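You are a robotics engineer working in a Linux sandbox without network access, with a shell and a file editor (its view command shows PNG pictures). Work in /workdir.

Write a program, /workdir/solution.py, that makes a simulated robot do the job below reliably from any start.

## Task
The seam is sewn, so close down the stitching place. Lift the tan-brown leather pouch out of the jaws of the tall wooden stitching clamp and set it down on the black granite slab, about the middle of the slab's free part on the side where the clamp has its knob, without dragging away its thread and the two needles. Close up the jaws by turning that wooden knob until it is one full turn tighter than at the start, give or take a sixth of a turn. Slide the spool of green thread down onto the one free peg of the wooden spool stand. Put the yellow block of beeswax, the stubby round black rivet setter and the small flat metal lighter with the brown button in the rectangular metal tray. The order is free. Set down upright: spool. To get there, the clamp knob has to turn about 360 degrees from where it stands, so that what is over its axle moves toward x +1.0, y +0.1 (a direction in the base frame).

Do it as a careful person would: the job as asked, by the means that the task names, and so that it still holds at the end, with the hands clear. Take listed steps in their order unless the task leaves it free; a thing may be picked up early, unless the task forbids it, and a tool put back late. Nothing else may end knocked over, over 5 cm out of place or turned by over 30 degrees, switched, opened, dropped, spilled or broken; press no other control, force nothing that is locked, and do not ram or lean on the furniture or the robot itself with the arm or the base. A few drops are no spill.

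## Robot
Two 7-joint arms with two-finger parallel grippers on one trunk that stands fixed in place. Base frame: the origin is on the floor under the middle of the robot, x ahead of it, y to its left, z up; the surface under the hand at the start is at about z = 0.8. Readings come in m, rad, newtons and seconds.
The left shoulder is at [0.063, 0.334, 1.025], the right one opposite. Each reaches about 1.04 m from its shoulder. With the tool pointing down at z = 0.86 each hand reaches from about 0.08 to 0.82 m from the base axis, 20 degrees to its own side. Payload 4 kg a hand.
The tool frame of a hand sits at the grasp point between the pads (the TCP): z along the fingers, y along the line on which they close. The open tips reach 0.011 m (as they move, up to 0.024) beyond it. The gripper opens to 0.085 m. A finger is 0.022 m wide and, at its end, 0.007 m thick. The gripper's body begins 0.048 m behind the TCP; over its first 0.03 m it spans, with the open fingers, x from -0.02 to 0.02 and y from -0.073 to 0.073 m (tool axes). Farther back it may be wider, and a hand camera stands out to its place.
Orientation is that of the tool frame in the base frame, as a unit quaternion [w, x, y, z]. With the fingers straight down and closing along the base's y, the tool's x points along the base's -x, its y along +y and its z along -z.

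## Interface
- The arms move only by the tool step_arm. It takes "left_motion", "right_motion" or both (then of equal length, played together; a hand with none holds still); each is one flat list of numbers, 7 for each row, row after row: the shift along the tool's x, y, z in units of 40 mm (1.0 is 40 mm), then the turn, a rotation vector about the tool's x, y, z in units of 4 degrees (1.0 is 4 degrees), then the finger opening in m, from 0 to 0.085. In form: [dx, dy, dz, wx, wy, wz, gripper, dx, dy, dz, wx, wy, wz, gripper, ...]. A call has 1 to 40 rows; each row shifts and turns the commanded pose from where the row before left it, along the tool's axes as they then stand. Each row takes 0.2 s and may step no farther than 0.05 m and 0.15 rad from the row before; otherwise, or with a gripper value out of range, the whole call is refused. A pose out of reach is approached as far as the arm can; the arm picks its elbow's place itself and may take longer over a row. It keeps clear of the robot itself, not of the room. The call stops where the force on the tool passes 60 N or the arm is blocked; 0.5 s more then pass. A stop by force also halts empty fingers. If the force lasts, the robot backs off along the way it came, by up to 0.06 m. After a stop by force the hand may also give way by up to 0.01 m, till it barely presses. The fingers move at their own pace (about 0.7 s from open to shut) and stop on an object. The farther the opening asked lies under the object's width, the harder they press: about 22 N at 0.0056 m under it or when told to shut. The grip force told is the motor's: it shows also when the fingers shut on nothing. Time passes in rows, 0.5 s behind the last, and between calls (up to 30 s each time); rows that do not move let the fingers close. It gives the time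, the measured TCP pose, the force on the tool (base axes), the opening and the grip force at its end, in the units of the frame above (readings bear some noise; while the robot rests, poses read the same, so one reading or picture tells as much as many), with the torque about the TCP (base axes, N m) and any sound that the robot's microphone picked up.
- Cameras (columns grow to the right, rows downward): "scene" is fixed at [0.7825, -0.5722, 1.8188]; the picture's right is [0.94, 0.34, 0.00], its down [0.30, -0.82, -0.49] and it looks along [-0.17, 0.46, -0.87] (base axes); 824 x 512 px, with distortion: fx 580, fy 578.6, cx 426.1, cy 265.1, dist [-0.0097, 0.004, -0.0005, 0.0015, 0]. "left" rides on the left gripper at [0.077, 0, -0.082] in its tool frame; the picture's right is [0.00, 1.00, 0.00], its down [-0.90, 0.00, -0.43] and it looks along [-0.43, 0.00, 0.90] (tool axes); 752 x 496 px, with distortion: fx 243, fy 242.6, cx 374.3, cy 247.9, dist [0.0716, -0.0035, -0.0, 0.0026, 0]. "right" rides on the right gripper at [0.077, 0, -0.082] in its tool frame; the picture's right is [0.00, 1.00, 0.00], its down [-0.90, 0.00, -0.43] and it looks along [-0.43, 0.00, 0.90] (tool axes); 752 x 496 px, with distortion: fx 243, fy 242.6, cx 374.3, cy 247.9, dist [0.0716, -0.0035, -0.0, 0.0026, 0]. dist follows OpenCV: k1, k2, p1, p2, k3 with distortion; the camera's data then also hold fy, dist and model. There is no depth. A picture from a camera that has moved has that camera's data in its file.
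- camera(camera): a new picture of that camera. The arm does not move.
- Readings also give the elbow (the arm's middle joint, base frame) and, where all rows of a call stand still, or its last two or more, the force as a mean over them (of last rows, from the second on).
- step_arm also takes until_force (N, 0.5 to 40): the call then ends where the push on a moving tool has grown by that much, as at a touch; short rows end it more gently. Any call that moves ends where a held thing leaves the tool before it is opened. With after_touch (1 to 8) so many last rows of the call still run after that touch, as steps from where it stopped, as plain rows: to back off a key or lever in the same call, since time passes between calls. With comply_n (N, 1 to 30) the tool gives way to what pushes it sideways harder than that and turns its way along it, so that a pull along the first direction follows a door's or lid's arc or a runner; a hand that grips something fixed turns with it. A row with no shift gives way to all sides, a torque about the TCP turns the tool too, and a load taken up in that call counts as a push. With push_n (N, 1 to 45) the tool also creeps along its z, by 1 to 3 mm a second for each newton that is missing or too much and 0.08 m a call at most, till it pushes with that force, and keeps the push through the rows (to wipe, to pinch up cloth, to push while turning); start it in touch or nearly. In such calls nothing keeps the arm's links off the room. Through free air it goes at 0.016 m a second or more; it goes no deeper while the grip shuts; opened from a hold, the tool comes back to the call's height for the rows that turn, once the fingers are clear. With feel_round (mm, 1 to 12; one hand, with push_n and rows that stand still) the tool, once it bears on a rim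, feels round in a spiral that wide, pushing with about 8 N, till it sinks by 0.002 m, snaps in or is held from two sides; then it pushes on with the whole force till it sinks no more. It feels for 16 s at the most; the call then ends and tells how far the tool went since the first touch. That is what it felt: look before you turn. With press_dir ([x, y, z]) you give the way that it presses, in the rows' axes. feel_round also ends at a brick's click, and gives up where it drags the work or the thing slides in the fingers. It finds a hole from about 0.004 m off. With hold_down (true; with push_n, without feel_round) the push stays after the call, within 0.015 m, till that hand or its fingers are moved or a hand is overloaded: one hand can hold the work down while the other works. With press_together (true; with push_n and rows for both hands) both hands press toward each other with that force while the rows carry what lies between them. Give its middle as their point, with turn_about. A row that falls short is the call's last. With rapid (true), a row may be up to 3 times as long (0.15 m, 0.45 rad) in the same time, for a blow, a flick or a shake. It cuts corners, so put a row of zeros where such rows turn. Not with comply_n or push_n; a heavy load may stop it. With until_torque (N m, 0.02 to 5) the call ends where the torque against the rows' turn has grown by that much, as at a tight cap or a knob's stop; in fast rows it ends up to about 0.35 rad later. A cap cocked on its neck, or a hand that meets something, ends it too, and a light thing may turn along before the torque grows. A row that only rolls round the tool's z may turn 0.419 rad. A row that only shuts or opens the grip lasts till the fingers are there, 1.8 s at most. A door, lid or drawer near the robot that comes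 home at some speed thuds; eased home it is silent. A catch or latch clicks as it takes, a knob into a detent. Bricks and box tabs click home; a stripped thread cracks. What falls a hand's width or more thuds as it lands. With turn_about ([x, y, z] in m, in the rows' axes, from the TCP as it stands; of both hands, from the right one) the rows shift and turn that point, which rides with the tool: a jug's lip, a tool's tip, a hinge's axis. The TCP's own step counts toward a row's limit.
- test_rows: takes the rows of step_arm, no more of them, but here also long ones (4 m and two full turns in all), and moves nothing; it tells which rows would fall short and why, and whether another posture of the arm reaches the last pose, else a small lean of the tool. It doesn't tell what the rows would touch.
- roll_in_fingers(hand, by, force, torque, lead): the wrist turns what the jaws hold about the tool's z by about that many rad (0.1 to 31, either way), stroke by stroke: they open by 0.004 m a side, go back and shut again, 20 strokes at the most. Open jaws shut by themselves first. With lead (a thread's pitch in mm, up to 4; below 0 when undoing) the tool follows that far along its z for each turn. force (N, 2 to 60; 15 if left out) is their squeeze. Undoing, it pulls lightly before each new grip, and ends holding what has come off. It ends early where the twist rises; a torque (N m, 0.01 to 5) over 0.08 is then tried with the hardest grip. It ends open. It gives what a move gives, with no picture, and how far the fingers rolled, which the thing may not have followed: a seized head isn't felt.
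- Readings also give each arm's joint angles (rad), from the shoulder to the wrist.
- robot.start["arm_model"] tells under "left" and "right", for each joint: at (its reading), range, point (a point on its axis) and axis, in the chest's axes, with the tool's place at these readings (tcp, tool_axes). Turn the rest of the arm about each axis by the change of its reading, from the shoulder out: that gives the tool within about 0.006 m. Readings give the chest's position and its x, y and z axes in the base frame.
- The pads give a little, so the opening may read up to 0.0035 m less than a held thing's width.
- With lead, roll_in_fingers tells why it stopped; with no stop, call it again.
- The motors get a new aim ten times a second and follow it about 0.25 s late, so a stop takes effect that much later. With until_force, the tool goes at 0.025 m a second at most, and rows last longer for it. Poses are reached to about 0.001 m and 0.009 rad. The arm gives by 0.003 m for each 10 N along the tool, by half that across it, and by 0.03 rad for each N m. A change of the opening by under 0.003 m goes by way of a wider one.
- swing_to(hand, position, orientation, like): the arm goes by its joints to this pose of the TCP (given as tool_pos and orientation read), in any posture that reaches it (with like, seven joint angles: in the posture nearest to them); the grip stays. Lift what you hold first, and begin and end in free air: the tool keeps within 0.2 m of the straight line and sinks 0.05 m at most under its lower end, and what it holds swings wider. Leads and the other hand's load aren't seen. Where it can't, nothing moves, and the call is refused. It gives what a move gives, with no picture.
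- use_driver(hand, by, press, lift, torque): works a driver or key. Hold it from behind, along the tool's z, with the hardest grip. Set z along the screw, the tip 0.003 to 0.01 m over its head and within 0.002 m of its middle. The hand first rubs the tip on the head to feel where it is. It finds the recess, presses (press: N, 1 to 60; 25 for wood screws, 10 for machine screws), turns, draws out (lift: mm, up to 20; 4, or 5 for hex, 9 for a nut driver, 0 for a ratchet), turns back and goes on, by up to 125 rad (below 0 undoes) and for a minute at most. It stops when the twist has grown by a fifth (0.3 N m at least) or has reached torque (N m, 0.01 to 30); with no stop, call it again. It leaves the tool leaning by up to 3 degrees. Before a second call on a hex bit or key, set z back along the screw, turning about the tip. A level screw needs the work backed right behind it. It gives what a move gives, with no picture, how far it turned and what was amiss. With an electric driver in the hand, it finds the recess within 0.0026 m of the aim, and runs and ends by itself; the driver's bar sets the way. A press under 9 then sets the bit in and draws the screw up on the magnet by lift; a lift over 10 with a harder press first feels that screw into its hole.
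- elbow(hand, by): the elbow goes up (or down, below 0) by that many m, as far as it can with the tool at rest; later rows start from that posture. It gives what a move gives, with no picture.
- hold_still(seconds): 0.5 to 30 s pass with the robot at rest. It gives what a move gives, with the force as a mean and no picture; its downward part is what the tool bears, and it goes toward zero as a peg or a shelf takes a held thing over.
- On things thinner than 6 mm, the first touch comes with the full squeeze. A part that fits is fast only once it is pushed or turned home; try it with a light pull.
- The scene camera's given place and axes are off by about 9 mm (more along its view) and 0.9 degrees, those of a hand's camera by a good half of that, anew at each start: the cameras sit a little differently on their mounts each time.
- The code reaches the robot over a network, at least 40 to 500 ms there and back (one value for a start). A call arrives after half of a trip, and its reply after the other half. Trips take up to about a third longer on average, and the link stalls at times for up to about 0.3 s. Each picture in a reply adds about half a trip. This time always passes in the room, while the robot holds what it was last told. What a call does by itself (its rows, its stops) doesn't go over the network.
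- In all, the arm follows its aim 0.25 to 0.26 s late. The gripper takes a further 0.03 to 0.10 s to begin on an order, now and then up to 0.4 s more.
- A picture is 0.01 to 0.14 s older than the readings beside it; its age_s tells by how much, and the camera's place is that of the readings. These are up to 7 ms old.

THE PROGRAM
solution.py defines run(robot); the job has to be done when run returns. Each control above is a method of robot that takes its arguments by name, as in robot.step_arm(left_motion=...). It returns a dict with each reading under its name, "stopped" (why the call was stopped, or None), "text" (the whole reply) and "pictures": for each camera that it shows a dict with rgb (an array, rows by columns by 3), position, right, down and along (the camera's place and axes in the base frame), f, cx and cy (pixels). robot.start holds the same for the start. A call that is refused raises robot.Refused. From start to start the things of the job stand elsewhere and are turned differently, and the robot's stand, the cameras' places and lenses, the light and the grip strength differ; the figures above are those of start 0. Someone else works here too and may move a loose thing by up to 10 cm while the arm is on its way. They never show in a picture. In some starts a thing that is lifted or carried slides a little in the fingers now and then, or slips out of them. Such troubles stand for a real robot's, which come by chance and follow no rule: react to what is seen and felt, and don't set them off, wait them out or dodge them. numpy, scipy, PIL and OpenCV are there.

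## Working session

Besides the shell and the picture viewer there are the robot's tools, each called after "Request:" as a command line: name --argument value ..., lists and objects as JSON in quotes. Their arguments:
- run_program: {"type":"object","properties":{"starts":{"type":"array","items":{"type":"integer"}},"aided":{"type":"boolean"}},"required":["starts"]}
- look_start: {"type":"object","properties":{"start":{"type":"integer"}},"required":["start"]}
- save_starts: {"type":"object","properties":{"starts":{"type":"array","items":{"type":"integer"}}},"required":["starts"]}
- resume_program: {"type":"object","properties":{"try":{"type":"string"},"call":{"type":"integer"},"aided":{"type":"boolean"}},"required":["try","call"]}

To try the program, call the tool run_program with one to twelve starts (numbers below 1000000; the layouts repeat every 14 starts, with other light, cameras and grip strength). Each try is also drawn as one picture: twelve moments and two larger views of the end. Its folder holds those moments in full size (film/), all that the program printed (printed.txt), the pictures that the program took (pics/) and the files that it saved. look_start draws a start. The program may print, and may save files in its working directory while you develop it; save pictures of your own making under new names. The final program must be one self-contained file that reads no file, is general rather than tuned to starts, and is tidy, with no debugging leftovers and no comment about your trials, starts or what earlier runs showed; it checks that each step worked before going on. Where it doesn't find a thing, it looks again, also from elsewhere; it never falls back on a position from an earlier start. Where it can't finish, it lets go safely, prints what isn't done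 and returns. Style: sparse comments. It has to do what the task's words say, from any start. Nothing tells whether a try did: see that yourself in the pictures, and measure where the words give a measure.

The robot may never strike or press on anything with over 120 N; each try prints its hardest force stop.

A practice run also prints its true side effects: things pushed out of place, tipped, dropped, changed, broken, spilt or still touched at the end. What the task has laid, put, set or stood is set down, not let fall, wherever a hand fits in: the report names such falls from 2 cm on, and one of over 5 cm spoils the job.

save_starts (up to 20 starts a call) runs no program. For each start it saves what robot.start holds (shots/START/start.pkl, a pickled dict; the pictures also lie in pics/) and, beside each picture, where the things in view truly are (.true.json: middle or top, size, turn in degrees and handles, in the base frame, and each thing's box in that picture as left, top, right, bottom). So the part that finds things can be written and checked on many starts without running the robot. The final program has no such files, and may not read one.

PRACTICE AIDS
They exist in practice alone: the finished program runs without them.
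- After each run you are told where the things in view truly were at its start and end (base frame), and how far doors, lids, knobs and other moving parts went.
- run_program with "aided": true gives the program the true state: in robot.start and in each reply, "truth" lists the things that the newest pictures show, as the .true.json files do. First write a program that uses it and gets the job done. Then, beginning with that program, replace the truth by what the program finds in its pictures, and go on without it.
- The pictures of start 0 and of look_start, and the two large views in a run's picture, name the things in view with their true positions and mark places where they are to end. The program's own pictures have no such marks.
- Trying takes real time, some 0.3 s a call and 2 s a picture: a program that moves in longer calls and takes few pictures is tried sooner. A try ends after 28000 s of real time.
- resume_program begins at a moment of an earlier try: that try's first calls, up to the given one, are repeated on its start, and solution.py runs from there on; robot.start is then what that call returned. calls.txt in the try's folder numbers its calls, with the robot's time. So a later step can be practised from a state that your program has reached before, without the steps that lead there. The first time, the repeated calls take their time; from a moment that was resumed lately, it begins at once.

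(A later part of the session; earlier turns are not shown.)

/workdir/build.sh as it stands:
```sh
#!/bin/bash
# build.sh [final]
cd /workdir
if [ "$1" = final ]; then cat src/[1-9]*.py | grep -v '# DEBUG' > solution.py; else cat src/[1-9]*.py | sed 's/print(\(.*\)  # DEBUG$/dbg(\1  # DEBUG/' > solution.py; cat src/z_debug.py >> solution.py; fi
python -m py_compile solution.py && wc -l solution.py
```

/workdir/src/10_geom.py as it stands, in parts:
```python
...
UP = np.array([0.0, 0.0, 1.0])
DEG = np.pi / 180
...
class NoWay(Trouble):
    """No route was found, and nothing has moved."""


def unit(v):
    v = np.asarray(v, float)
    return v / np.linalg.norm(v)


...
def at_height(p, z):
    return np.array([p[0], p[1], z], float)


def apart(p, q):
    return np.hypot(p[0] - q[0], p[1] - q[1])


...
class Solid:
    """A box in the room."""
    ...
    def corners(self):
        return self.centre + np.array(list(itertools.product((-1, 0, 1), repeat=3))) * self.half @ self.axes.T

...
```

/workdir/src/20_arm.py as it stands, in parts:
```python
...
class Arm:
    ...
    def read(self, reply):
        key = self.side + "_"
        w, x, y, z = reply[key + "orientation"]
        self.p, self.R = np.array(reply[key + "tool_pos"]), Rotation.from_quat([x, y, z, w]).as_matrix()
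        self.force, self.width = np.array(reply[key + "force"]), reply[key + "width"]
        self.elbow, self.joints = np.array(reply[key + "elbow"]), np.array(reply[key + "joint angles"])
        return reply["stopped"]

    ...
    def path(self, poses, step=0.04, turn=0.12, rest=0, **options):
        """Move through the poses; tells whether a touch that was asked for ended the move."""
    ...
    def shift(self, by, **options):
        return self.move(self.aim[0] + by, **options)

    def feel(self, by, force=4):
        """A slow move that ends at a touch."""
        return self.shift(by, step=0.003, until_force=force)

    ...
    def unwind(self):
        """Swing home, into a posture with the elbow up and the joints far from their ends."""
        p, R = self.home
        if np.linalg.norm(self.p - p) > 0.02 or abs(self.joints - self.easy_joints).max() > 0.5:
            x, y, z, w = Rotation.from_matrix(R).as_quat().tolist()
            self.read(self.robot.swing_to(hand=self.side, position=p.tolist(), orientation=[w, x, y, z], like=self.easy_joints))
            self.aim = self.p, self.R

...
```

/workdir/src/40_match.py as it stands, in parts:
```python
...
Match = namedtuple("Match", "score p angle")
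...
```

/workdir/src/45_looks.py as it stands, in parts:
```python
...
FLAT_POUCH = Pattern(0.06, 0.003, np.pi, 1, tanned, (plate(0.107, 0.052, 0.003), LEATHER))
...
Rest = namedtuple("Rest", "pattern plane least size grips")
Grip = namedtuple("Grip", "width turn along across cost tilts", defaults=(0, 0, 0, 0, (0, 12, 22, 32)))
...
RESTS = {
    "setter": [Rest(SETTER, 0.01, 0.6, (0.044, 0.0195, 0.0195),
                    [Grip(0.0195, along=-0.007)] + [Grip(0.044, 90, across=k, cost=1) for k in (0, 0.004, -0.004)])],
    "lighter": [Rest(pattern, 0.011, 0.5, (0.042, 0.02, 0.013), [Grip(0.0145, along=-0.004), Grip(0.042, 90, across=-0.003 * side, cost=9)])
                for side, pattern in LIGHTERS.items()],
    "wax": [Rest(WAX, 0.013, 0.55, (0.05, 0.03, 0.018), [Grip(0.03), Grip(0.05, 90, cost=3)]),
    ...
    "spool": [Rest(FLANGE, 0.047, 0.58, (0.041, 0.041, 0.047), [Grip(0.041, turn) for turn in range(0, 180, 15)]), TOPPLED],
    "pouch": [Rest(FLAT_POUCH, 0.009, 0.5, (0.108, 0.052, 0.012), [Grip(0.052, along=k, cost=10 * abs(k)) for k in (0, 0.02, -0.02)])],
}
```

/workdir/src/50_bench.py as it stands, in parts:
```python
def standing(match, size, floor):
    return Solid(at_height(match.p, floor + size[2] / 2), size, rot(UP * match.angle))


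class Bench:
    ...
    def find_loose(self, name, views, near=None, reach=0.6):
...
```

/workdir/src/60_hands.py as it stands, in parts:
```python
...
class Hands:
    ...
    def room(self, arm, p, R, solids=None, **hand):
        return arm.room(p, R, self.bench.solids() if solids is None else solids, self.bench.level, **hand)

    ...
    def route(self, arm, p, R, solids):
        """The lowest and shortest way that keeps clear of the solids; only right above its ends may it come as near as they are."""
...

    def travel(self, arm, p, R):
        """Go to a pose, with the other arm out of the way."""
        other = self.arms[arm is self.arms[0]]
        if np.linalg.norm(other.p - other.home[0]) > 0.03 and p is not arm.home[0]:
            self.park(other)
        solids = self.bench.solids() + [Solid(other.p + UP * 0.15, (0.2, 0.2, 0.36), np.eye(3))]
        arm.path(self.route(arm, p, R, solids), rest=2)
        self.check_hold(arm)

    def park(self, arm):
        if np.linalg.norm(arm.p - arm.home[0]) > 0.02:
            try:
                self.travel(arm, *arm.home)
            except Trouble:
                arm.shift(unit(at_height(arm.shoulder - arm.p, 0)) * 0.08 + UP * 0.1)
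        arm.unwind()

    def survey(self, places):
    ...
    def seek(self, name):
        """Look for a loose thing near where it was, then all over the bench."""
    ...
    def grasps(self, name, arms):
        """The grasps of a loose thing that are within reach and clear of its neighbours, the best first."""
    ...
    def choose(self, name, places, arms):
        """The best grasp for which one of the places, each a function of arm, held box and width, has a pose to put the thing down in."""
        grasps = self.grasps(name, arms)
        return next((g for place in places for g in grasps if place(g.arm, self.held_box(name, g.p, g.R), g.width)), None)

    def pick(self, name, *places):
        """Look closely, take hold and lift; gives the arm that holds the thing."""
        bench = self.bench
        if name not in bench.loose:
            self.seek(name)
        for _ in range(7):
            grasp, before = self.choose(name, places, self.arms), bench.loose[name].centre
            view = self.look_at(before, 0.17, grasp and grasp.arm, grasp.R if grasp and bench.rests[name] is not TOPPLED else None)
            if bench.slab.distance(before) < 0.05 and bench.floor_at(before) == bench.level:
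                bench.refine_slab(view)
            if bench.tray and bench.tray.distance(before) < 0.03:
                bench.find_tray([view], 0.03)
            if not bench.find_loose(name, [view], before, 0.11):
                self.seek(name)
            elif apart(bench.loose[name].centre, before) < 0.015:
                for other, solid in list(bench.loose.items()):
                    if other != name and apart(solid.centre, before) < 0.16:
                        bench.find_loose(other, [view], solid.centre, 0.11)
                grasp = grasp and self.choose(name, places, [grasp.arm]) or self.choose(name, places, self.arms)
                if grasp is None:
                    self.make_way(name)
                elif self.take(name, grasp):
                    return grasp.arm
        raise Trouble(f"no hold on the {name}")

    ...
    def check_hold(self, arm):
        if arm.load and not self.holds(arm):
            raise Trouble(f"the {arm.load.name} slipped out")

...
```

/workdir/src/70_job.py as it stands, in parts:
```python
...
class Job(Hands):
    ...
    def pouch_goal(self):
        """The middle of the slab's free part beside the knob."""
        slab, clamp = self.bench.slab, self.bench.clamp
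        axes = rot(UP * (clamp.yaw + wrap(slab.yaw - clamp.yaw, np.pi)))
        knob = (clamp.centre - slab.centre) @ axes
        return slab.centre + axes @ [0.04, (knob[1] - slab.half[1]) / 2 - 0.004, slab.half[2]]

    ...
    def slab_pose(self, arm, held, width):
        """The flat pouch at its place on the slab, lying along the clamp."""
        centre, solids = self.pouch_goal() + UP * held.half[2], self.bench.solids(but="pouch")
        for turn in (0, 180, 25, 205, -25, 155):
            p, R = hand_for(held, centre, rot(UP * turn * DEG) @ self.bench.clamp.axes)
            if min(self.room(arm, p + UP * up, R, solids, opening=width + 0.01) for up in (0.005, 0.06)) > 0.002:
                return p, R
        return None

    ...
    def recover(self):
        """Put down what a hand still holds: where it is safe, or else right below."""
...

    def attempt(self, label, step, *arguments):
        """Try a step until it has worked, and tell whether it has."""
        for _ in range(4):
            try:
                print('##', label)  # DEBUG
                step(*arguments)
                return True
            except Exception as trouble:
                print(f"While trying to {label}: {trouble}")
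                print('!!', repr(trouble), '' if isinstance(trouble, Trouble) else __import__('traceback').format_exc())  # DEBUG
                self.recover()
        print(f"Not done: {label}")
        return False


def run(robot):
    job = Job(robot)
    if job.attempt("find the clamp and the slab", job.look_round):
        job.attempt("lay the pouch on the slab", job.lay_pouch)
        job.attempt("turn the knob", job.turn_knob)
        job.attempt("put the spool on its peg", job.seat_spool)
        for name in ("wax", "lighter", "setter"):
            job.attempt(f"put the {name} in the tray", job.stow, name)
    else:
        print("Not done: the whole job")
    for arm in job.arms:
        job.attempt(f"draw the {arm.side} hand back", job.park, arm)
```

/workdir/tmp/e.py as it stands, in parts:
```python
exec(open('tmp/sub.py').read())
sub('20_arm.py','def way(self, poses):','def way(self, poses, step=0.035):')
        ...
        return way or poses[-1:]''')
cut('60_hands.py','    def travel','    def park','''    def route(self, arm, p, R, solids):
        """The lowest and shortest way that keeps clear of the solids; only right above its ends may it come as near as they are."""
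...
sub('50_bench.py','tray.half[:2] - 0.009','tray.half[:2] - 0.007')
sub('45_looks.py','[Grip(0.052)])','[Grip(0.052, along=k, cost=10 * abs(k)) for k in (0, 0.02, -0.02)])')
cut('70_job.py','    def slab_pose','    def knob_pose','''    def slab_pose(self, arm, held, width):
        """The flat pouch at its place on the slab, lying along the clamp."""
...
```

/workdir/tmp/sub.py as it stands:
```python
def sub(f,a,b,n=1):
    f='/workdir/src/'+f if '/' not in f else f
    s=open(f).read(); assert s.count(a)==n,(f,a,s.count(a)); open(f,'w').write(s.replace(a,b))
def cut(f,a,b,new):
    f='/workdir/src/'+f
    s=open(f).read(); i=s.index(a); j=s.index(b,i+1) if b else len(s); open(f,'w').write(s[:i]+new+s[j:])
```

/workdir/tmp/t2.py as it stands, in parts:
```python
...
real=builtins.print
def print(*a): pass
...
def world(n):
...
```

```bash
cd /workdir; cat > tmp/e20.py <<'E'
exec(open('tmp/sub.py').read())
H='60_hands.py'
sub(H,'''    def travel(self, arm, p, R):
        """Go to a pose, with the other arm out of the way."""
        other = self.arms[arm is self.arms[0]]
        if np.linalg.norm(other.p - other.home[0]) > 0.03 and p is not arm.home[0]:
            self.park(other)
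        solids = self.bench.solids() + [Solid(other.p + UP * 0.15, (0.2, 0.2, 0.36), np.eye(3))]
        arm.path(self.route(arm, p, R, solids), rest=2)
        self.check_hold(arm)

    def park(self, arm):
        if np.linalg.norm(arm.p - arm.home[0]) > 0.02:
            try:
                self.travel(arm, *arm.home)
            except Trouble:
                arm.shift(unit(at_height(arm.shoulder - arm.p, 0)) * 0.08 + UP * 0.1)
        arm.unwind()
''','''    def back_out(self, arm, solids):
        """Edge away from whatever hems the hand in."""
        load = arm.load.solid.corners() if arm.load else None
        steps = [unit(way) * 0.03 for way in itertools.product((-1, 0, 1), (-1, 0, 1), (0, 1)) if any(way)]
        for _ in range(5):
            p, R = arm.aim
            rooms = [[self.room(arm, p + step * t, R, solids, load=load) for t in (0, 0.5, 1)] for step in steps]
            best = np.sum(rooms, axis=1).argmax()
            now, _, then = rooms[best]
            print('  back out', steps[best].round(3), np.round(rooms[best], 3))  # DEBUG
            if now > 0.08 or then < now + 0.002 or arm.feel(steps[best], 10):
                return

    def travel(self, arm, p, R):
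        """Go to a pose, with the other arm out of the way."""
        other = self.arms[arm is self.arms[0]]
        if np.linalg.norm(other.p - other.home[0]) > 0.03 and p is not arm.home[0]:
            self.park(other)
        solids = self.bench.solids() + [Solid(other.p + UP * 0.15, (0.2, 0.2, 0.36), np.eye(3))]
        try:
            way = self.route(arm, p, R, solids)
        except NoWay:
            self.back_out(arm, solids)
            way = self.route(arm, p, R, solids)
        arm.path(way, rest=2)
        self.check_hold(arm)

    def park(self, arm):
        if np.linalg.norm(arm.p - arm.home[0]) > 0.02:
            self.travel(arm, *arm.home)
        arm.unwind()
''')
sub('10_geom.py','"""No route was found, and nothing has moved."""','"""No clear route was found."""')
sub(H,'''            if not bench.find_loose(name, [view], before, 0.11):
                self.seek(name)
            elif apart(bench.loose[name].centre, before) < 0.015:
''','''            if not bench.find_loose(name, [view], before, 0.11):
                self.seek(name)
            if apart(bench.loose[name].centre, before) < 0.015:
''')
E
python tmp/e20.py; ./build.sh
cat > tmp/t13.py <<'E'
__name__='x'
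exec(open('tmp/t2.py').read())
rng=np.random.default_rng(0)
for n in (0,2,6,9,3,11):
    job=world(n); b=job.bench; b.fallen=set(); K=b.clamp.centre; ok=[]; bad=[]; t=time.time()
    for a in job.arms: a.aim=a.home; a.p,a.R=a.home
    for i in range(30):
        d=np.array([rng.uniform(0.11,0.28),rng.uniform(-0.14,0.1),0]); yaw=rng.normal(0,0.6)
        b.loose['pouch']=standing(Match(1,K+d,yaw),RESTS['pouch'][0].size,b.slab.top)
        g=job.choose('pouch',[job.slab_pose],job.arms)
        (ok if g else bad).append((*d[:2].round(2).tolist(),round(yaw/DEG)))
    real(n,K.round(2),len(ok),bad,round(time.time()-t))
E
python tmp/t13.py
```

```text
1445 solution.py
0 [ 0.76 -0.05  0.88] 0 [(0.22, -0.08, 22), (0.11, 0.06, 12), (0.21, 0.04, -24), (0.27, 0.06, 1), (0.26, -0.13, -43), (0.14, 0.07, -11), (0.16, -0.04, -4), (0.13, 0.02, 12), (0.21, -0.05, -26), (0.28, 0.02, 8), (0.23, -0.05, -5), (0.23, -0.01, 12), (0.19, 0.07, 27), (0.17, -0.0, 52), (0.21, -0.06, 9), (0.26, -0.09, 67), (0.12, 0.06, 12), (0.15, 0.07, 23), (0.17, -0.1, 15), (0.25, -0.08, -23), (0.18, -0.09, 60), (0.21, -0.07, -9), (0.14, 0.09, 22), (0.13, 0.01, 24), (0.18, 0.09, 63), (0.28, 0.09, 32), (0.24, -0.02, 6), (0.24, -0.04, -38), (0.23, 0.08, 20), (0.23, 0.08, 58)] 1
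2 [0.61 0.   0.88] 12 [(0.11, 0.07, -15), (0.26, 0.06, -46), (0.15, 0.05, 34), (0.16, -0.01, 30), (0.11, 0.04, 7), (0.27, -0.01, 3), (0.15, 0.07, -26), (0.2, 0.05, -36), (0.22, 0.09, 48), (0.2, 0.0, 42), (0.12, 0.06, -12), (0.12, 0.02, 3), (0.23, 0.09, 0), (0.26, 0.07, 3), (0.17, 0.1, 32), (0.14, 0.07, 32), (0.22, 0.09, -5), (0.24, 0.07, -67)] 2
6 [0.66 0.25 0.88] 7 [(0.13, 0.02, -36), (0.14, -0.05, -15), (0.21, -0.0, 48), (0.2, -0.01, -67), (0.28, -0.0, -2), (0.24, 0.09, -44), (0.14, -0.0, -55), (0.12, -0.05, 79), (0.19, 0.08, -7), (0.12, 0.07, -3), (0.16, 0.03, 34), (0.2, 0.05, -35), (0.21, -0.09, 41), (0.19, 0.1, -41), (0.27, 0.05, -107), (0.25, 0.0, -12), (0.27, -0.12, 61), (0.17, -0.06, 88), (0.26, -0.12, -32), (0.24, 0.05, -23), (0.25, -0.09, 81), (0.18, -0.01, -37), (0.25, -0.11, -49)] 1
9 [0.66 0.15 0.88] 6 [(0.25, 0.1, 36), (0.18, 0.1, -34), (0.2, 0.04, -26), (0.19, 0.07, 16), (0.16, 0.04, -18), (0.13, -0.05, -37), (0.23, 0.06, 19), (0.21, -0.13, -43), (0.21, 0.06, 22), (0.25, 0.1, -69), (0.14, -0.05, -1), (0.18, 0.0, 2), (0.23, -0.07, -16), (0.26, -0.0, 35), (0.26, -0.12, -10), (0.14, -0.02, 14), (0.14, 0.07, -10), (0.11, 0.03, -12), (0.22, 0.01, 41), (0.15, -0.0, 8), (0.28, 0.08, -9), (0.21, 0.03, -1), (0.23, 0.08, -53), (0.15, 0.06, -30)] 2
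3 [ 0.66 -0.05  0.88] 8 [(0.11, -0.0, 34), (0.28, -0.11, 33), (0.18, -0.08, -33), (0.22, 0.03, -26), (0.17, -0.02, -14), (0.14, 0.06, 25), (0.18, -0.03, -37), (0.23, 0.06, 4), (0.23, 0.08, -34), (0.14, 0.04, 13), (0.18, -0.04, -7), (0.16, 0.1, 12), (0.27, 0.03, -46), (0.21, 0.1, 40), (0.24, 0.07, 2), (0.17, -0.01, -102), (0.2, 0.02, -5), (0.13, 0.01, -14), (0.21, 0.03, -10), (0.23, -0.02, -39), (0.19, -0.03, -2), (0.14, 0.03, 36)] 1
11 [0.61 0.3  0.88] 10 [(0.21, 0.08, 4), (0.14, 0.07, 10), (0.24, 0.01, -31), (0.13, -0.02, 27), (0.25, -0.04, -10), (0.16, -0.05, -29), (0.22, -0.01, -9), (0.22, 0.0, -37), (0.21, -0.05, -24), (0.28, -0.04, -12), (0.12, 0.07, -27), (0.14, 0.09, -7), (0.27, 0.0, 12), (0.25, 0.02, -58), (0.18, 0.04, 45), (0.17, 0.03, 65), (0.28, 0.05, -59), (0.18, -0.02, 25), (0.24, 0.07, 10), (0.2, 0.0, 22)] 3
```

```bash
cd /workdir; grep -B4 -A2 'stopped in row' runs/013_start12/dbg.txt runs/013_start6/dbg.txt | cut -c1-250 | head -40; cat src/30_view.py src/40_match.py src/35_calib.py
```

```text
runs/013_start12/dbg.txt-  find setter [(0.0, [0.7461, -0.1623, 0.8101], -3, 0), (0.0, [0.7178, -0.1713, 0.8101], 45, 0)]
runs/013_start12/dbg.txt-  take pouch right [ 0.7603 -0.0576  0.8551] [  4. -11.   0.] -2 0.068
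runs/013_start12/dbg.txt-    [pic 18 right]
runs/013_start12/dbg.txt-  again 0.97 [-0.0004 -0.0002  0.    ] 0
runs/013_start12/dbg.txt:!! Trouble('the right arm stopped: stopped in row 1 (right hand): the held thing left the tool; the commanded pose is now the measured one') 
runs/013_start12/dbg.txt-## lay the pouch on the slab
runs/013_start12/dbg.txt:!! Trouble('the right arm stopped: stopped in row 1 (right hand): the held thing left the tool; the commanded pose is now the measured one') 
runs/013_start12/dbg.txt-## lay the pouch on the slab
runs/013_start12/dbg.txt-    [pic 19 right]
--
runs/013_start6/dbg.txt-  take spool left [0.4872 0.7612 0.8354] [ 0. -0.  0.] -15 0.057
runs/013_start6/dbg.txt-    [pic 46 left]
runs/013_start6/dbg.txt-  again 0.67 [ 0.0004 -0.0001  0.    ] 0
runs/013_start6/dbg.txt-  grip False [0.0015 0.0019 0.    ] 0.0394 [0.7 0.2 0.5]
runs/013_start6/dbg.txt:!! Trouble('the left arm stopped: stopped in row 15 (left hand): the held thing left the tool; the commanded pose is now the measured one') 
runs/013_start6/dbg.txt-## put the spool on its peg
runs/013_start6/dbg.txt-    [pic 47 left]
TONES = np.array([[1 / 3, 1 / 3, 1 / 3], [2.5, -2.5, 0], [1, 1, -2]])  # lightness, redness, yellowness against the bench


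def box(low, high):
    return np.array([[x, y, z] for x in (low[0], high[0]) for y in (low[1], high[1]) for z in (low[2], high[2])])


def camera_axes(picture):
    u, _, vt = np.linalg.svd(np.column_stack([picture["right"], picture["down"], picture["along"]]))
    return u @ vt


class View:
    """A picture of a hand camera with its geometry."""

    def __init__(self, picture, tool, opening, mount):
        self.rgb = np.ascontiguousarray(picture["rgb"], np.uint8)
        self.given = tool[0] + tool[1] @ CAMERA, camera_axes(picture)
        f = picture["f"]
        self.K = np.array([[f, 0, picture["cx"]], [0, picture.get("fy", f), picture["cy"]], [0, 0, 1]], float)
        self.dist = np.array(picture.get("dist", np.zeros(5)), float)
        self.remount(mount)
        self.clear = np.full(self.rgb.shape[:2], 255, np.uint8)
        tip = tip_reach(opening)
        pad = box((-0.012, opening / 2 - 0.002, tip - 0.04), (0.013, opening / 2 + 0.01, tip + 0.002))
        link = np.r_[box((-0.012, opening / 2 - 0.002, tip - 0.04), (0.016, opening / 2 + 0.016, tip - 0.035)),
                     box((-0.02, 0.015, -0.07), (0.02, 0.075, -0.05))]
        for part in (pad, link, box((-0.03, 0, -0.09), (0.032, 0.04, -0.06))):
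            for side in (1, -1):
                corners = self.project(tool[0] + (part * [1, side, 1]) @ tool[1].T)
                cv2.fillConvexPoly(self.clear, cv2.convexHull(corners.astype(np.int32)), 0)
        log = np.log(cv2.GaussianBlur(self.rgb.astype(np.float32), (0, 0), 0.6) + 10)
        seen = log[self.clear > 0][::7]
        light = seen.sum(1)
        self.tone = cv2.transform(log - np.median(seen[light > np.percentile(light, 70)], axis=0), TONES)

    def remount(self, mount):
        p, R = self.given
        self.p, self.R = p + R @ mount[:3], R @ rot(mount[3:])

    def without(self, solids):
        """The same view, blind where it shows these solids."""
        other, (rows, columns) = copy.copy(self), self.clear.shape
        u, v = np.meshgrid(np.arange(columns // 8 + 2) * 8, np.arange(rows // 8 + 2) * 8)
        sparse = (self.directions(np.dstack([u, v])) @ self.R.T).reshape(u.shape + (3,))
        rays = cv2.warpAffine(sparse, 4 * np.eye(2, 3), (columns // 2 + 1, rows // 2 + 1))
        free = np.ones(rays.shape[:2], np.float32)
        for solid in solids:
            free[solid.hit(self.p, rays)] = 0
        other.clear = self.clear * (cv2.warpAffine(free, 2 * np.eye(2, 3), (columns, rows)) > 0.5)
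        return other

    def tone_at(self, points):
        """The median tone at those of the points that are in view."""
        pixels = self.project(np.reshape(points, (-1, 3)))
        tones = sample(self.tone, pixels)[sample(self.clear, pixels) == 255]
        return np.median(tones, axis=0) if len(tones) else np.full(3, np.nan)

    def project(self, points):
        c = (np.asarray(points, float) - self.p) @ self.R
        z = np.maximum(c[..., 2], 1e-3)
        x, y = np.clip(c[..., 0] / z, -2, 2), np.clip(c[..., 1] / z, -2, 2)
        r = x * x + y * y
        k1, k2, p1, p2, k3 = self.dist
        g = 1 + r * (k1 + r * (k2 + r * k3))
        u = x * g + 2 * p1 * x * y + p2 * (r + 2 * x * x)
        v = y * g + 2 * p2 * x * y + p1 * (r + 2 * y * y)
        return np.stack([self.K[0, 0] * u + self.K[0, 2], self.K[1, 1] * v + self.K[1, 2]], -1)

    def directions(self, pixels):
        pixels = np.asarray(pixels, float).reshape(-1, 1, 2)
        n = cv2.undistortPointsIter(pixels, self.K, self.dist, None, None, (3, 30, 1e-6)).reshape(-1, 2)
        d = np.c_[n, np.ones(len(n))]
        return d / np.linalg.norm(d, axis=1)[:, None]


def tones_at(views, points):
    """The tone at each point, as most of the views show it."""
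    tones = np.ma.stack([np.ma.array(sample(view.tone, pixels), mask=np.repeat(sample(view.clear, pixels) < 255, 3))
                         for view in views for pixels in [view.project(points)]])
    return np.ma.median(tones, axis=0).filled(np.nan)


def sample(image, pixels):
    pixels = np.asarray(pixels, np.float32)
    values = cv2.remap(image, pixels.reshape(-1, pixels.shape[-2], 2), None, cv2.INTER_LINEAR)
    return values.reshape(pixels.shape[:-1] + image.shape[2:])


def plate(length, width, corner=0.001, at=(0, 0)):
    """Signed distance to a rounded rectangle."""
    def distance(x, y):
        a, b = abs(x - at[0]) - length / 2 + corner, abs(y - at[1]) - width / 2 + corner
        return np.hypot(np.maximum(a, 0), np.maximum(b, 0)) + np.minimum(np.maximum(a, b), 0) - corner
    return distance


def disc(diameter, at=(0, 0)):
    return plate(diameter, diameter, diameter / 2, at)


def star(x, y):
    return np.hypot(x, y) - 0.0256 - 0.0046 * np.cos(5 * np.arctan2(y, x))


def bent_strip(x, y):
    """The pouch's upper edge, whose free end bends to the side."""
    return plate(0.086, 0.0045, at=(0.005, 0))(x, y - np.maximum(-x, 0) * np.tan(BEND))


Match = namedtuple("Match", "score p angle")


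class Pattern:
    """How a thing looks in one plane: patches of colour, and how much their outlines count against their colours."""

    def __init__(self, radius, grain, period, outline, colour, *patches):
        self.radius, self.grain, self.period = radius, grain, period
        self.outline, self.colour, self.patches = outline, colour, patches

    def outlined(self):
        """For use against a ground that is not the bench's."""
        return Pattern(self.radius, self.grain, self.period, 1 if self.outline else 0, self.colour, *self.patches)

    def features(self, image, seen, pixel):
        """Three channels of local contrast and two of edge direction."""
        known = np.dstack([image * seen[..., None], seen])
        near, wide = (cv2.GaussianBlur(known, (0, 0), k * self.grain / pixel) for k in (0.5, 3.5))
        contrast = (near[..., :3] / (near[..., 3:] + 1e-6) - wide[..., :3] / (wide[..., 3:] + 1e-6)) * seen[..., None]
        image = cv2.GaussianBlur(image, (0, 0), 0.7)
        slope = (cv2.Sobel(image, -1, 1, 0) + 1j * cv2.Sobel(image, -1, 0, 1)) / 8
        twice = (slope * slope).sum(2)
        twice *= cv2.erode(seen, np.ones((3, 3))) / (abs(twice) + (0.003 if pixel >= self.grain else 0.001))
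        return np.dstack([contrast, twice.real, twice.imag])

    def drawn(self, angle, pixel):
        n = int((self.radius + 7 * self.grain) / pixel)
        a, b = np.meshgrid(*[np.arange(-n, n + 1, dtype=np.float32) * pixel] * 2)
        cos, sin = float(np.cos(angle)), float(np.sin(angle))
        image, nearest = np.zeros(a.shape + (3,), np.float32), np.inf
        for shape, tone in self.patches:
            distance = shape(a * cos + b * sin, b * cos - a * sin)
            image += np.clip(0.5 - distance / pixel / 1.5, 0, 1)[..., None] * (np.float32(tone) - image)
            nearest = np.minimum(nearest, distance)
        window, inside = np.float32(nearest < 7 * self.grain), np.float32(nearest < -self.grain)
        return np.float32(self.features(image, np.ones_like(window), pixel) * window[..., None]), window, inside / inside.sum()

    def section(self, views, origin, axes, reach, pixel):
        """The views laid onto a plane and blended, the steep and near ones counting most."""
        size = 2 * (int((self.radius + 7 * self.grain) / pixel) + int(np.ceil(reach / pixel))) + 1
        n = size // 4 + 2
        a, b = np.meshgrid(*[(np.arange(n) * 4 - size // 2) * pixel] * 2)
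        points = origin + a[..., None] * axes[:, 0] + b[..., None] * axes[:, 1]
        total, weights = 0, 1e-6
        for view in views:
            weight = ((view.p - origin) @ axes[:, 2]) ** 4 / ((view.p - points) ** 2).sum(2) ** 3
            sparse = np.dstack([view.project(points), weight]).astype(np.float32)
            dense = cv2.warpAffine(sparse, 4 * np.eye(2, 3), (size, size))
            seen, image = np.float32(sample(view.clear, dense[..., :2]) == 255), sample(view.tone, dense[..., :2])
            fits = self.colour(*image.transpose(2, 0, 1)) if self.colour else seen
            weight = (seen * dense[..., 2])[..., None]
            total, weights = total + np.dstack([self.features(image, seen, pixel), fits]) * weight, weights + weight
        return np.float32(total / weights)

    def scan(self, views, origin, axes, reach, angles, pixel, count=1):
        field, volume = self.section(views, origin, axes, reach, pixel), []
        energy = (field[..., :3] ** 2).sum(2)
        for angle in angles:
            template, window, inside = self.drawn(angle, pixel)
            colours, edges, score = template[..., :3], template[..., 3:], 0
            if self.outline > 0:
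                score += self.outline * correlate(field[..., 3:5], edges) / (edges ** 2).sum()
            if self.outline < 1:
                both = (colours ** 2).sum() + correlate(energy, window)
                score += (1 - self.outline) * 2 * correlate(field[..., :3], colours) / both
            volume.append(score * np.minimum(correlate(field[..., 5], inside) / 0.6, 1) if self.colour else score)
        volume = np.array(volume)
        best, found = volume.max(0), []
        for _ in range(count):
            row, column = np.unravel_index(best.argmax(), best.shape)
            k = volume[:, row, column].argmax()
            place = np.array([peak(volume[k, row], column), peak(volume[k, :, column], row)]) - len(best) // 2
            angle = np.interp(peak(volume.max((1, 2)), k) if count == 1 else k, range(len(angles)), angles)
            found.append(Match(float(best[row, column]), origin + axes[:, :2] @ place * pixel, angle))
            cv2.circle(best, (int(column), int(row)), int(self.radius / pixel), -1, -1)
        return found

    def find(self, views, origin, reach, angle=None, spread=0.0, axes=np.eye(3), count=1):
        """The best matches within reach of the origin, each searched for coarsely and then finely."""
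        step = min(2.5 * self.grain / self.radius, self.period / 6)
        if angle is None:
            angle, spread = 0.0, self.period / 2
        turns = int(np.ceil(spread / step)) if step else 0
        rough = self.scan(views, origin, axes, reach, angle + step * np.arange(-turns, turns + 1), self.grain, count)
        fine = np.linspace(-step, step, 7 if step else 1)
        return sorted((self.scan(views, m.p, axes, 2 * self.grain, m.angle + fine, self.grain / 3)[0] for m in rough),
                      key=lambda m: -m.score)


def correlate(image, template):
    return cv2.matchTemplate(np.ascontiguousarray(image), np.ascontiguousarray(template), cv2.TM_CCORR)


def peak(values, i):
    if not 0 < i < len(values) - 1:
        return i
    before, at, after = values[i - 1:i + 2]
    return i + np.clip((after - before) / (2 * max(2 * at - before - after, 1e-9)), -0.5, 0.5)


def calibrate(views):
    """Find how the camera really sits on its mount, and the bench's height, from points seen in several views."""
    sift = cv2.SIFT_create(2000, contrastThreshold=0.012, enable_precise_upscale=True)
    features = []
    for view in views:
        points, codes = sift.detectAndCompute(cv2.cvtColor(view.rgb, cv2.COLOR_RGB2GRAY), view.clear)
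        features.append((view.directions([k.pt for k in points]), codes))
    pairs = [(i, j, features[i][0][m.queryIdx], features[j][0][m.trainIdx])
             for i in range(len(views)) for j in range(i)
             for m, second in cv2.BFMatcher().knnMatch(features[i][1], features[j][1], k=2)
             if m.distance < 0.75 * second.distance]
    first, second, ray1, ray2 = map(np.array, zip(*pairs))

    def meet(mount):
        for view in views:
            view.remount(mount)
        P, R = np.array([v.p for v in views]), np.array([v.R for v in views])
        a, b = np.einsum("nij,nj->ni", R[first], ray1), np.einsum("nij,nj->ni", R[second], ray2)
        base, n = P[second] - P[first], np.cross(a, b)
        nn = (n * n).sum(1) + 1e-9
        s, t = (np.cross(base, b) * n).sum(1) / nn, (np.cross(base, a) * n).sum(1) / nn
        pixels = (base * n).sum(1) / np.sqrt(nn) / np.hypot(s, t) * views[0].K[0, 0]
        height = P[first, 2] + a[:, 2] * s
        return pixels, height, (np.minimum(s, t) > 0.08) & (nn > 0.01) & (height > 0.7)

    mount = np.zeros(6)
    for gate in (15, 4, 1.5):
        pixels, height, sound = meet(mount)
        good = sound & (abs(pixels) < gate)
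        mount = least_squares(lambda m: np.r_[meet(m)[0][good], m / 0.03], mount,
                              loss="cauchy", f_scale=gate / 6, x_scale=0.01).x
    pixels, height, _ = meet(mount)
    counts, edges = np.histogram(height[good], np.arange(0.7, 0.9, 0.004))
    level = edges[counts.argmax()] + 0.002
    for _ in range(3):
        level = np.median(height[good & (abs(height - level) < 0.004)])
    return mount, level
```

```bash
cd /workdir; cat > tmp/e21.py <<'E'
exec(open('tmp/sub.py').read())
sub('45_looks.py','''    "pouch": [Rest(FLAT_POUCH, 0.009, 0.5, (0.108, 0.052, 0.012), [Grip(0.052, along=k, cost=10 * abs(k)) for k in (0, 0.02, -0.02)])],
''','''    "pouch": [Rest(FLAT_POUCH, 0.009, 0.5, (0.108, 0.052, 0.012),
                   [Grip(0.052, along=k, cost=10 * abs(k), tilts=(0, 12, 22, 32, 42, 52)) for k in (0, 0.015, -0.015, 0.03, -0.03)])],
''')
sub('70_job.py','''        centre, solids = self.pouch_goal() + UP * held.half[2], self.bench.solids(but="pouch")
        for turn in (0, 180, 25, 205, -25, 155):
''','''        centre, solids = self.pouch_goal() + UP * held.half[2], self.bench.solids(but="pouch")
        for turn in (0, 180, 20, 200, -20, 160, 40, 220, -40, 140):
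''')
E
python tmp/e21.py; ./build.sh
cat > tmp/t13.py <<'E'
__name__='x'
exec(open('tmp/t2.py').read())
import sys
for n in map(int,sys.argv[1:]):
    job=world(n); b=job.bench; b.fallen=set(); K=b.clamp.centre; t=time.time()
    for a in job.arms: a.aim=a.home; a.p,a.R=a.home
    real(n,K.round(2))
    for y in (0.09,0.06,0.03,0,-0.02,-0.04,-0.06,-0.09,-0.13):
        row=[]
        for x in (0.12,0.16,0.2,0.24,0.28):
            s=''
            for yaw in (-60,-30,0,30,60,90):
                b.loose['pouch']=standing(Match(1,K+[x,y,0],yaw*DEG),RESTS['pouch'][0].size,b.slab.top)
                g=job.choose('pouch',[job.slab_pose],job.arms)
                s+='#' if g else ('+' if job.grasps('pouch',job.arms) else '.')
            row.append(s)
        real(f'{y:6.2f}',*row)
E
python tmp/t13.py 0 2 & python tmp/t13.py 6 9 > tmp/o2.txt; wait; cat tmp/o2.txt
```

```text
1446 solution.py
0 [ 0.76 -0.05  0.88]
  0.09 +..... +..... ...... ...... ......
  0.06 ...... +..... ...... ...... ......
  0.03 ...... ....#. ...... ...... ......
  0.00 ....#. ....#. ...#.. ...#.. ......
 -0.02 ....#. ...##. ...#.. ...#.. ......
 -0.04 ...##. ...##. ..##.. ..##.. ......
 -0.06 ..###. ..###. ..##.. ..##.. ..#...
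 -0.09 .####. ..###. ..##.. ..##.. ..#...
 -0.13 .####. .####. ..##.. ..##.. ..#...
2 [0.61 0.   0.88]
  0.09 #....# #....# #..... #..... ##..#.
  0.06 .....# #....# #..... #..... #...#.
  0.03 .....# ....## ....#. ....#. #..##.
  0.00 ....## ....## ...##. ...##. #..##.
 -0.02 ....## ...### ...##. ...##. ...##.
 -0.04 ...### ..#### ..###. ..###. ..###.
 -0.06 .##### ..#### ..###. ..###. ..###.
 -0.09 .##### .##### ..###. ..###. ..###.
 -0.13 ###### .##### .####. .####. ..###.
6 [0.66 0.25 0.88]
  0.09 #..... #..... #..... ...... .#....
  0.06 ...... #..... #..... ...... ......
  0.03 ...... ....#. ...... ...... ...#..
  0.00 ....#. ....#. ...#.. ...#.. ...#..
 -0.02 ....#. ...##. ...#.. ...#.. ...#..
 -0.04 ...##. ..+##. ..###. ..##.. ..##..
 -0.06 .+###. ..###. ..###. ..##.. ..##..
 -0.09 +####. .####. .####. ..##.. ..##..
 -0.13 #####. .####. .####. .####. ..##..
9 [0.66 0.15 0.88]
  0.09 #..... #..... #..... #..... .#....
  0.06 ...... #..... #..... #..... ......
  0.03 ...... ....#. ....#. ...... ...#..
  0.00 ....#. ....#. ...##. ...#.. ...#..
 -0.02 ....#. ...##. ...##. ...#.. ...#..
 -0.04 ...##. ...##. ..###. ..###. ..##..
 -0.06 .+###. ..###. ..###. ..###. ..##..
 -0.09 .####. .####. ..###. ..###. ..##..
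 -0.13 #####. .####. .####. .####. ..##..
```

```bash
cd /workdir; cat > tmp/e22.py <<'E'
exec(open('tmp/sub.py').read())
J='70_job.py'
cut(J,'    def attempt(self, label','',"""    def attempt(self, label, step):
        \"\"\"Try a step up to three times, and tell whether it has worked.\"\"\"
        for _ in range(3):
            try:
                print('##', label)  # DEBUG
                step()
                return True
            except Exception as trouble:
                print(f"While trying to {label}: {trouble}")
                print('!!', repr(trouble), '' if isinstance(trouble, Trouble) else __import__('traceback').format_exc())  # DEBUG
                self.recover()
        return False


def run(robot):
    job = Job(robot)
    steps = {"lay the pouch on the slab": job.lay_pouch, "turn the knob": job.turn_knob, "put the spool on its peg": job.seat_spool}
    steps.update({f"put the {name} in the tray": functools.partial(job.stow, name) for name in ("wax", "lighter", "setter")})
    steps.update({f"draw the {arm.side} hand back": functools.partial(job.park, arm) for arm in job.arms})
    left = list(steps)
    if job.attempt("find the clamp and the slab", job.look_round):
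        for _ in range(2):
            left = [label for label in steps if (label in left or label.startswith("draw")) and not job.attempt(label, steps[label])]
    for label in left:
        print(f"Not done: {label}")
""")
cut(J,'def run(robot):','',"""def run(robot):
    job = Job(robot)
    steps = [("lay the pouch on the slab", job.lay_pouch), ("turn the knob", job.turn_knob), ("put the spool on its peg", job.seat_spool)]
    steps += [(f"put the {name} in the tray", functools.partial(job.stow, name)) for name in ("wax", "lighter", "setter")]
    if job.attempt("find the clamp and the slab", job.look_round):
        for _ in range(2):  # a step that fails may work once the other things are out of the way
            steps = [step for step in steps if not job.attempt(*step)]
    for arm in job.arms:
        last = f"draw the {arm.side} hand back", functools.partial(job.park, arm)
        steps += [] if job.attempt(*last) else [last]
    for label, _ in steps:
        print(f"Not done: {label}")
""")
E
python tmp/e22.py; ./build.sh; tail -45 src/70_job.py | head -30; python tmp/t12.py
```

```text
1445 solution.py
        bench.stowed[name] = laid.seen_from(bench.tray.centre, bench.tray.axes)
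        if not bench.find_stowed(name, self.see_tray(arm, R)):
            raise Trouble(f"the {name} is not seen in the tray")

    def recover(self):
        """Put down what a hand still holds: where it is safe, or else right below."""
        for arm in self.arms:
            if arm.load and self.holds(arm):
                with contextlib.suppress(Trouble, self.robot.Refused):
                    self.put_down(arm)
            if arm.load:
                self.bench.fallen.add(arm.load.name)
                with contextlib.suppress(Trouble, self.robot.Refused):
                    if self.holds(arm):
                        arm.feel(-UP * (arm.p[2] - self.bench.level - 0.015), 3)
                with contextlib.suppress(Trouble, self.robot.Refused):
                    self.let_go(arm)
                arm.load = None

    def attempt(self, label, step):
        """Try a step up to three times, and tell whether it has worked."""
        for _ in range(3):
            try:
                print('##', label)  # DEBUG
                step()
                return True
            except Exception as trouble:
                print(f"While trying to {label}: {trouble}")
                print('!!', repr(trouble), '' if isinstance(trouble, Trouble) else __import__('traceback').format_exc())  # DEBUG
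                self.recover()
0 spool [np.float64(0.117)] wax [np.float64(0.085), np.float64(0.08)] lighter [np.float64(0.093), np.float64(0.09)] setter [np.float64(0.085), np.float64(0.08)] 7
1 spool [np.float64(0.119)] wax [np.float64(0.086), np.float64(0.079)] lighter [np.float64(0.094), np.float64(0.088)] setter [np.float64(0.086), np.float64(0.082)] 7
2 spool [np.float64(0.118)] wax [np.float64(0.093), np.float64(0.087)] lighter [np.float64(0.093), np.float64(0.084)] setter relay 22
3 spool [np.float64(0.117)] wax [np.float64(0.093), np.float64(0.087)] lighter [np.float64(0.093), np.float64(0.083)] setter [np.float64(0.085), np.float64(0.077)] 8
4 spool [np.float64(0.118)] wax [np.float64(0.093), np.float64(0.087)] lighter [np.float64(0.093), np.float64(0.087)] setter [np.float64(0.093), np.float64(0.087)] 7
5 spool [np.float64(0.117)] wax [np.float64(0.093), np.float64(0.087)] lighter [np.float64(0.093), np.float64(0.087)] setter [np.float64(0.085), np.float64(0.077)] 12
6 spool [np.float64(0.117)] wax [np.float64(0.093), np.float64(0.087)] lighter [np.float64(0.093), np.float64(0.087)] setter [np.float64(0.085), np.float64(0.077)] 8
7 spool [np.float64(0.118)] wax [np.float64(0.093), np.float64(0.087)] lighter [np.float64(0.093), np.float64(0.087)] setter [np.float64(0.085), np.float64(0.077)] 8
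8 spool [np.float64(0.12)] wax [np.float64(0.094), np.float64(0.088)] lighter [np.float64(0.094), np.float64(0.088)] setter [np.float64(0.086), np.float64(0.077)] 6
9 spool [np.float64(0.118)] wax [np.float64(0.094), np.float64(0.088)] lighter [np.float64(0.094), np.float64(0.088)] setter [np.float64(0.086), np.float64(0.078)] 7
10 spool [np.float64(0.117)] wax [np.float64(0.093), np.float64(0.087)] lighter [np.float64(0.093), np.float64(0.087)] setter [np.float64(0.085), np.float64(0.08)] 9
11 spool [np.float64(0.117)] wax [np.float64(0.115), np.float64(0.078)] lighter [np.float64(0.085), np.float64(0.08)] setter [np.float64(0.085), np.float64(0.08)] 5
12 spool [np.float64(0.118)] wax [np.float64(0.085), np.float64(0.081)] lighter [np.float64(0.093), np.float64(0.087)] setter [np.float64(0.093), np.float64(0.087)] 7
13 spool [np.float64(0.117)] wax [np.float64(0.093), np.float64(0.087)] lighter [np.float64(0.093), np.float64(0.09)] setter [np.float64(0.085), np.float64(0.077)] 6
```

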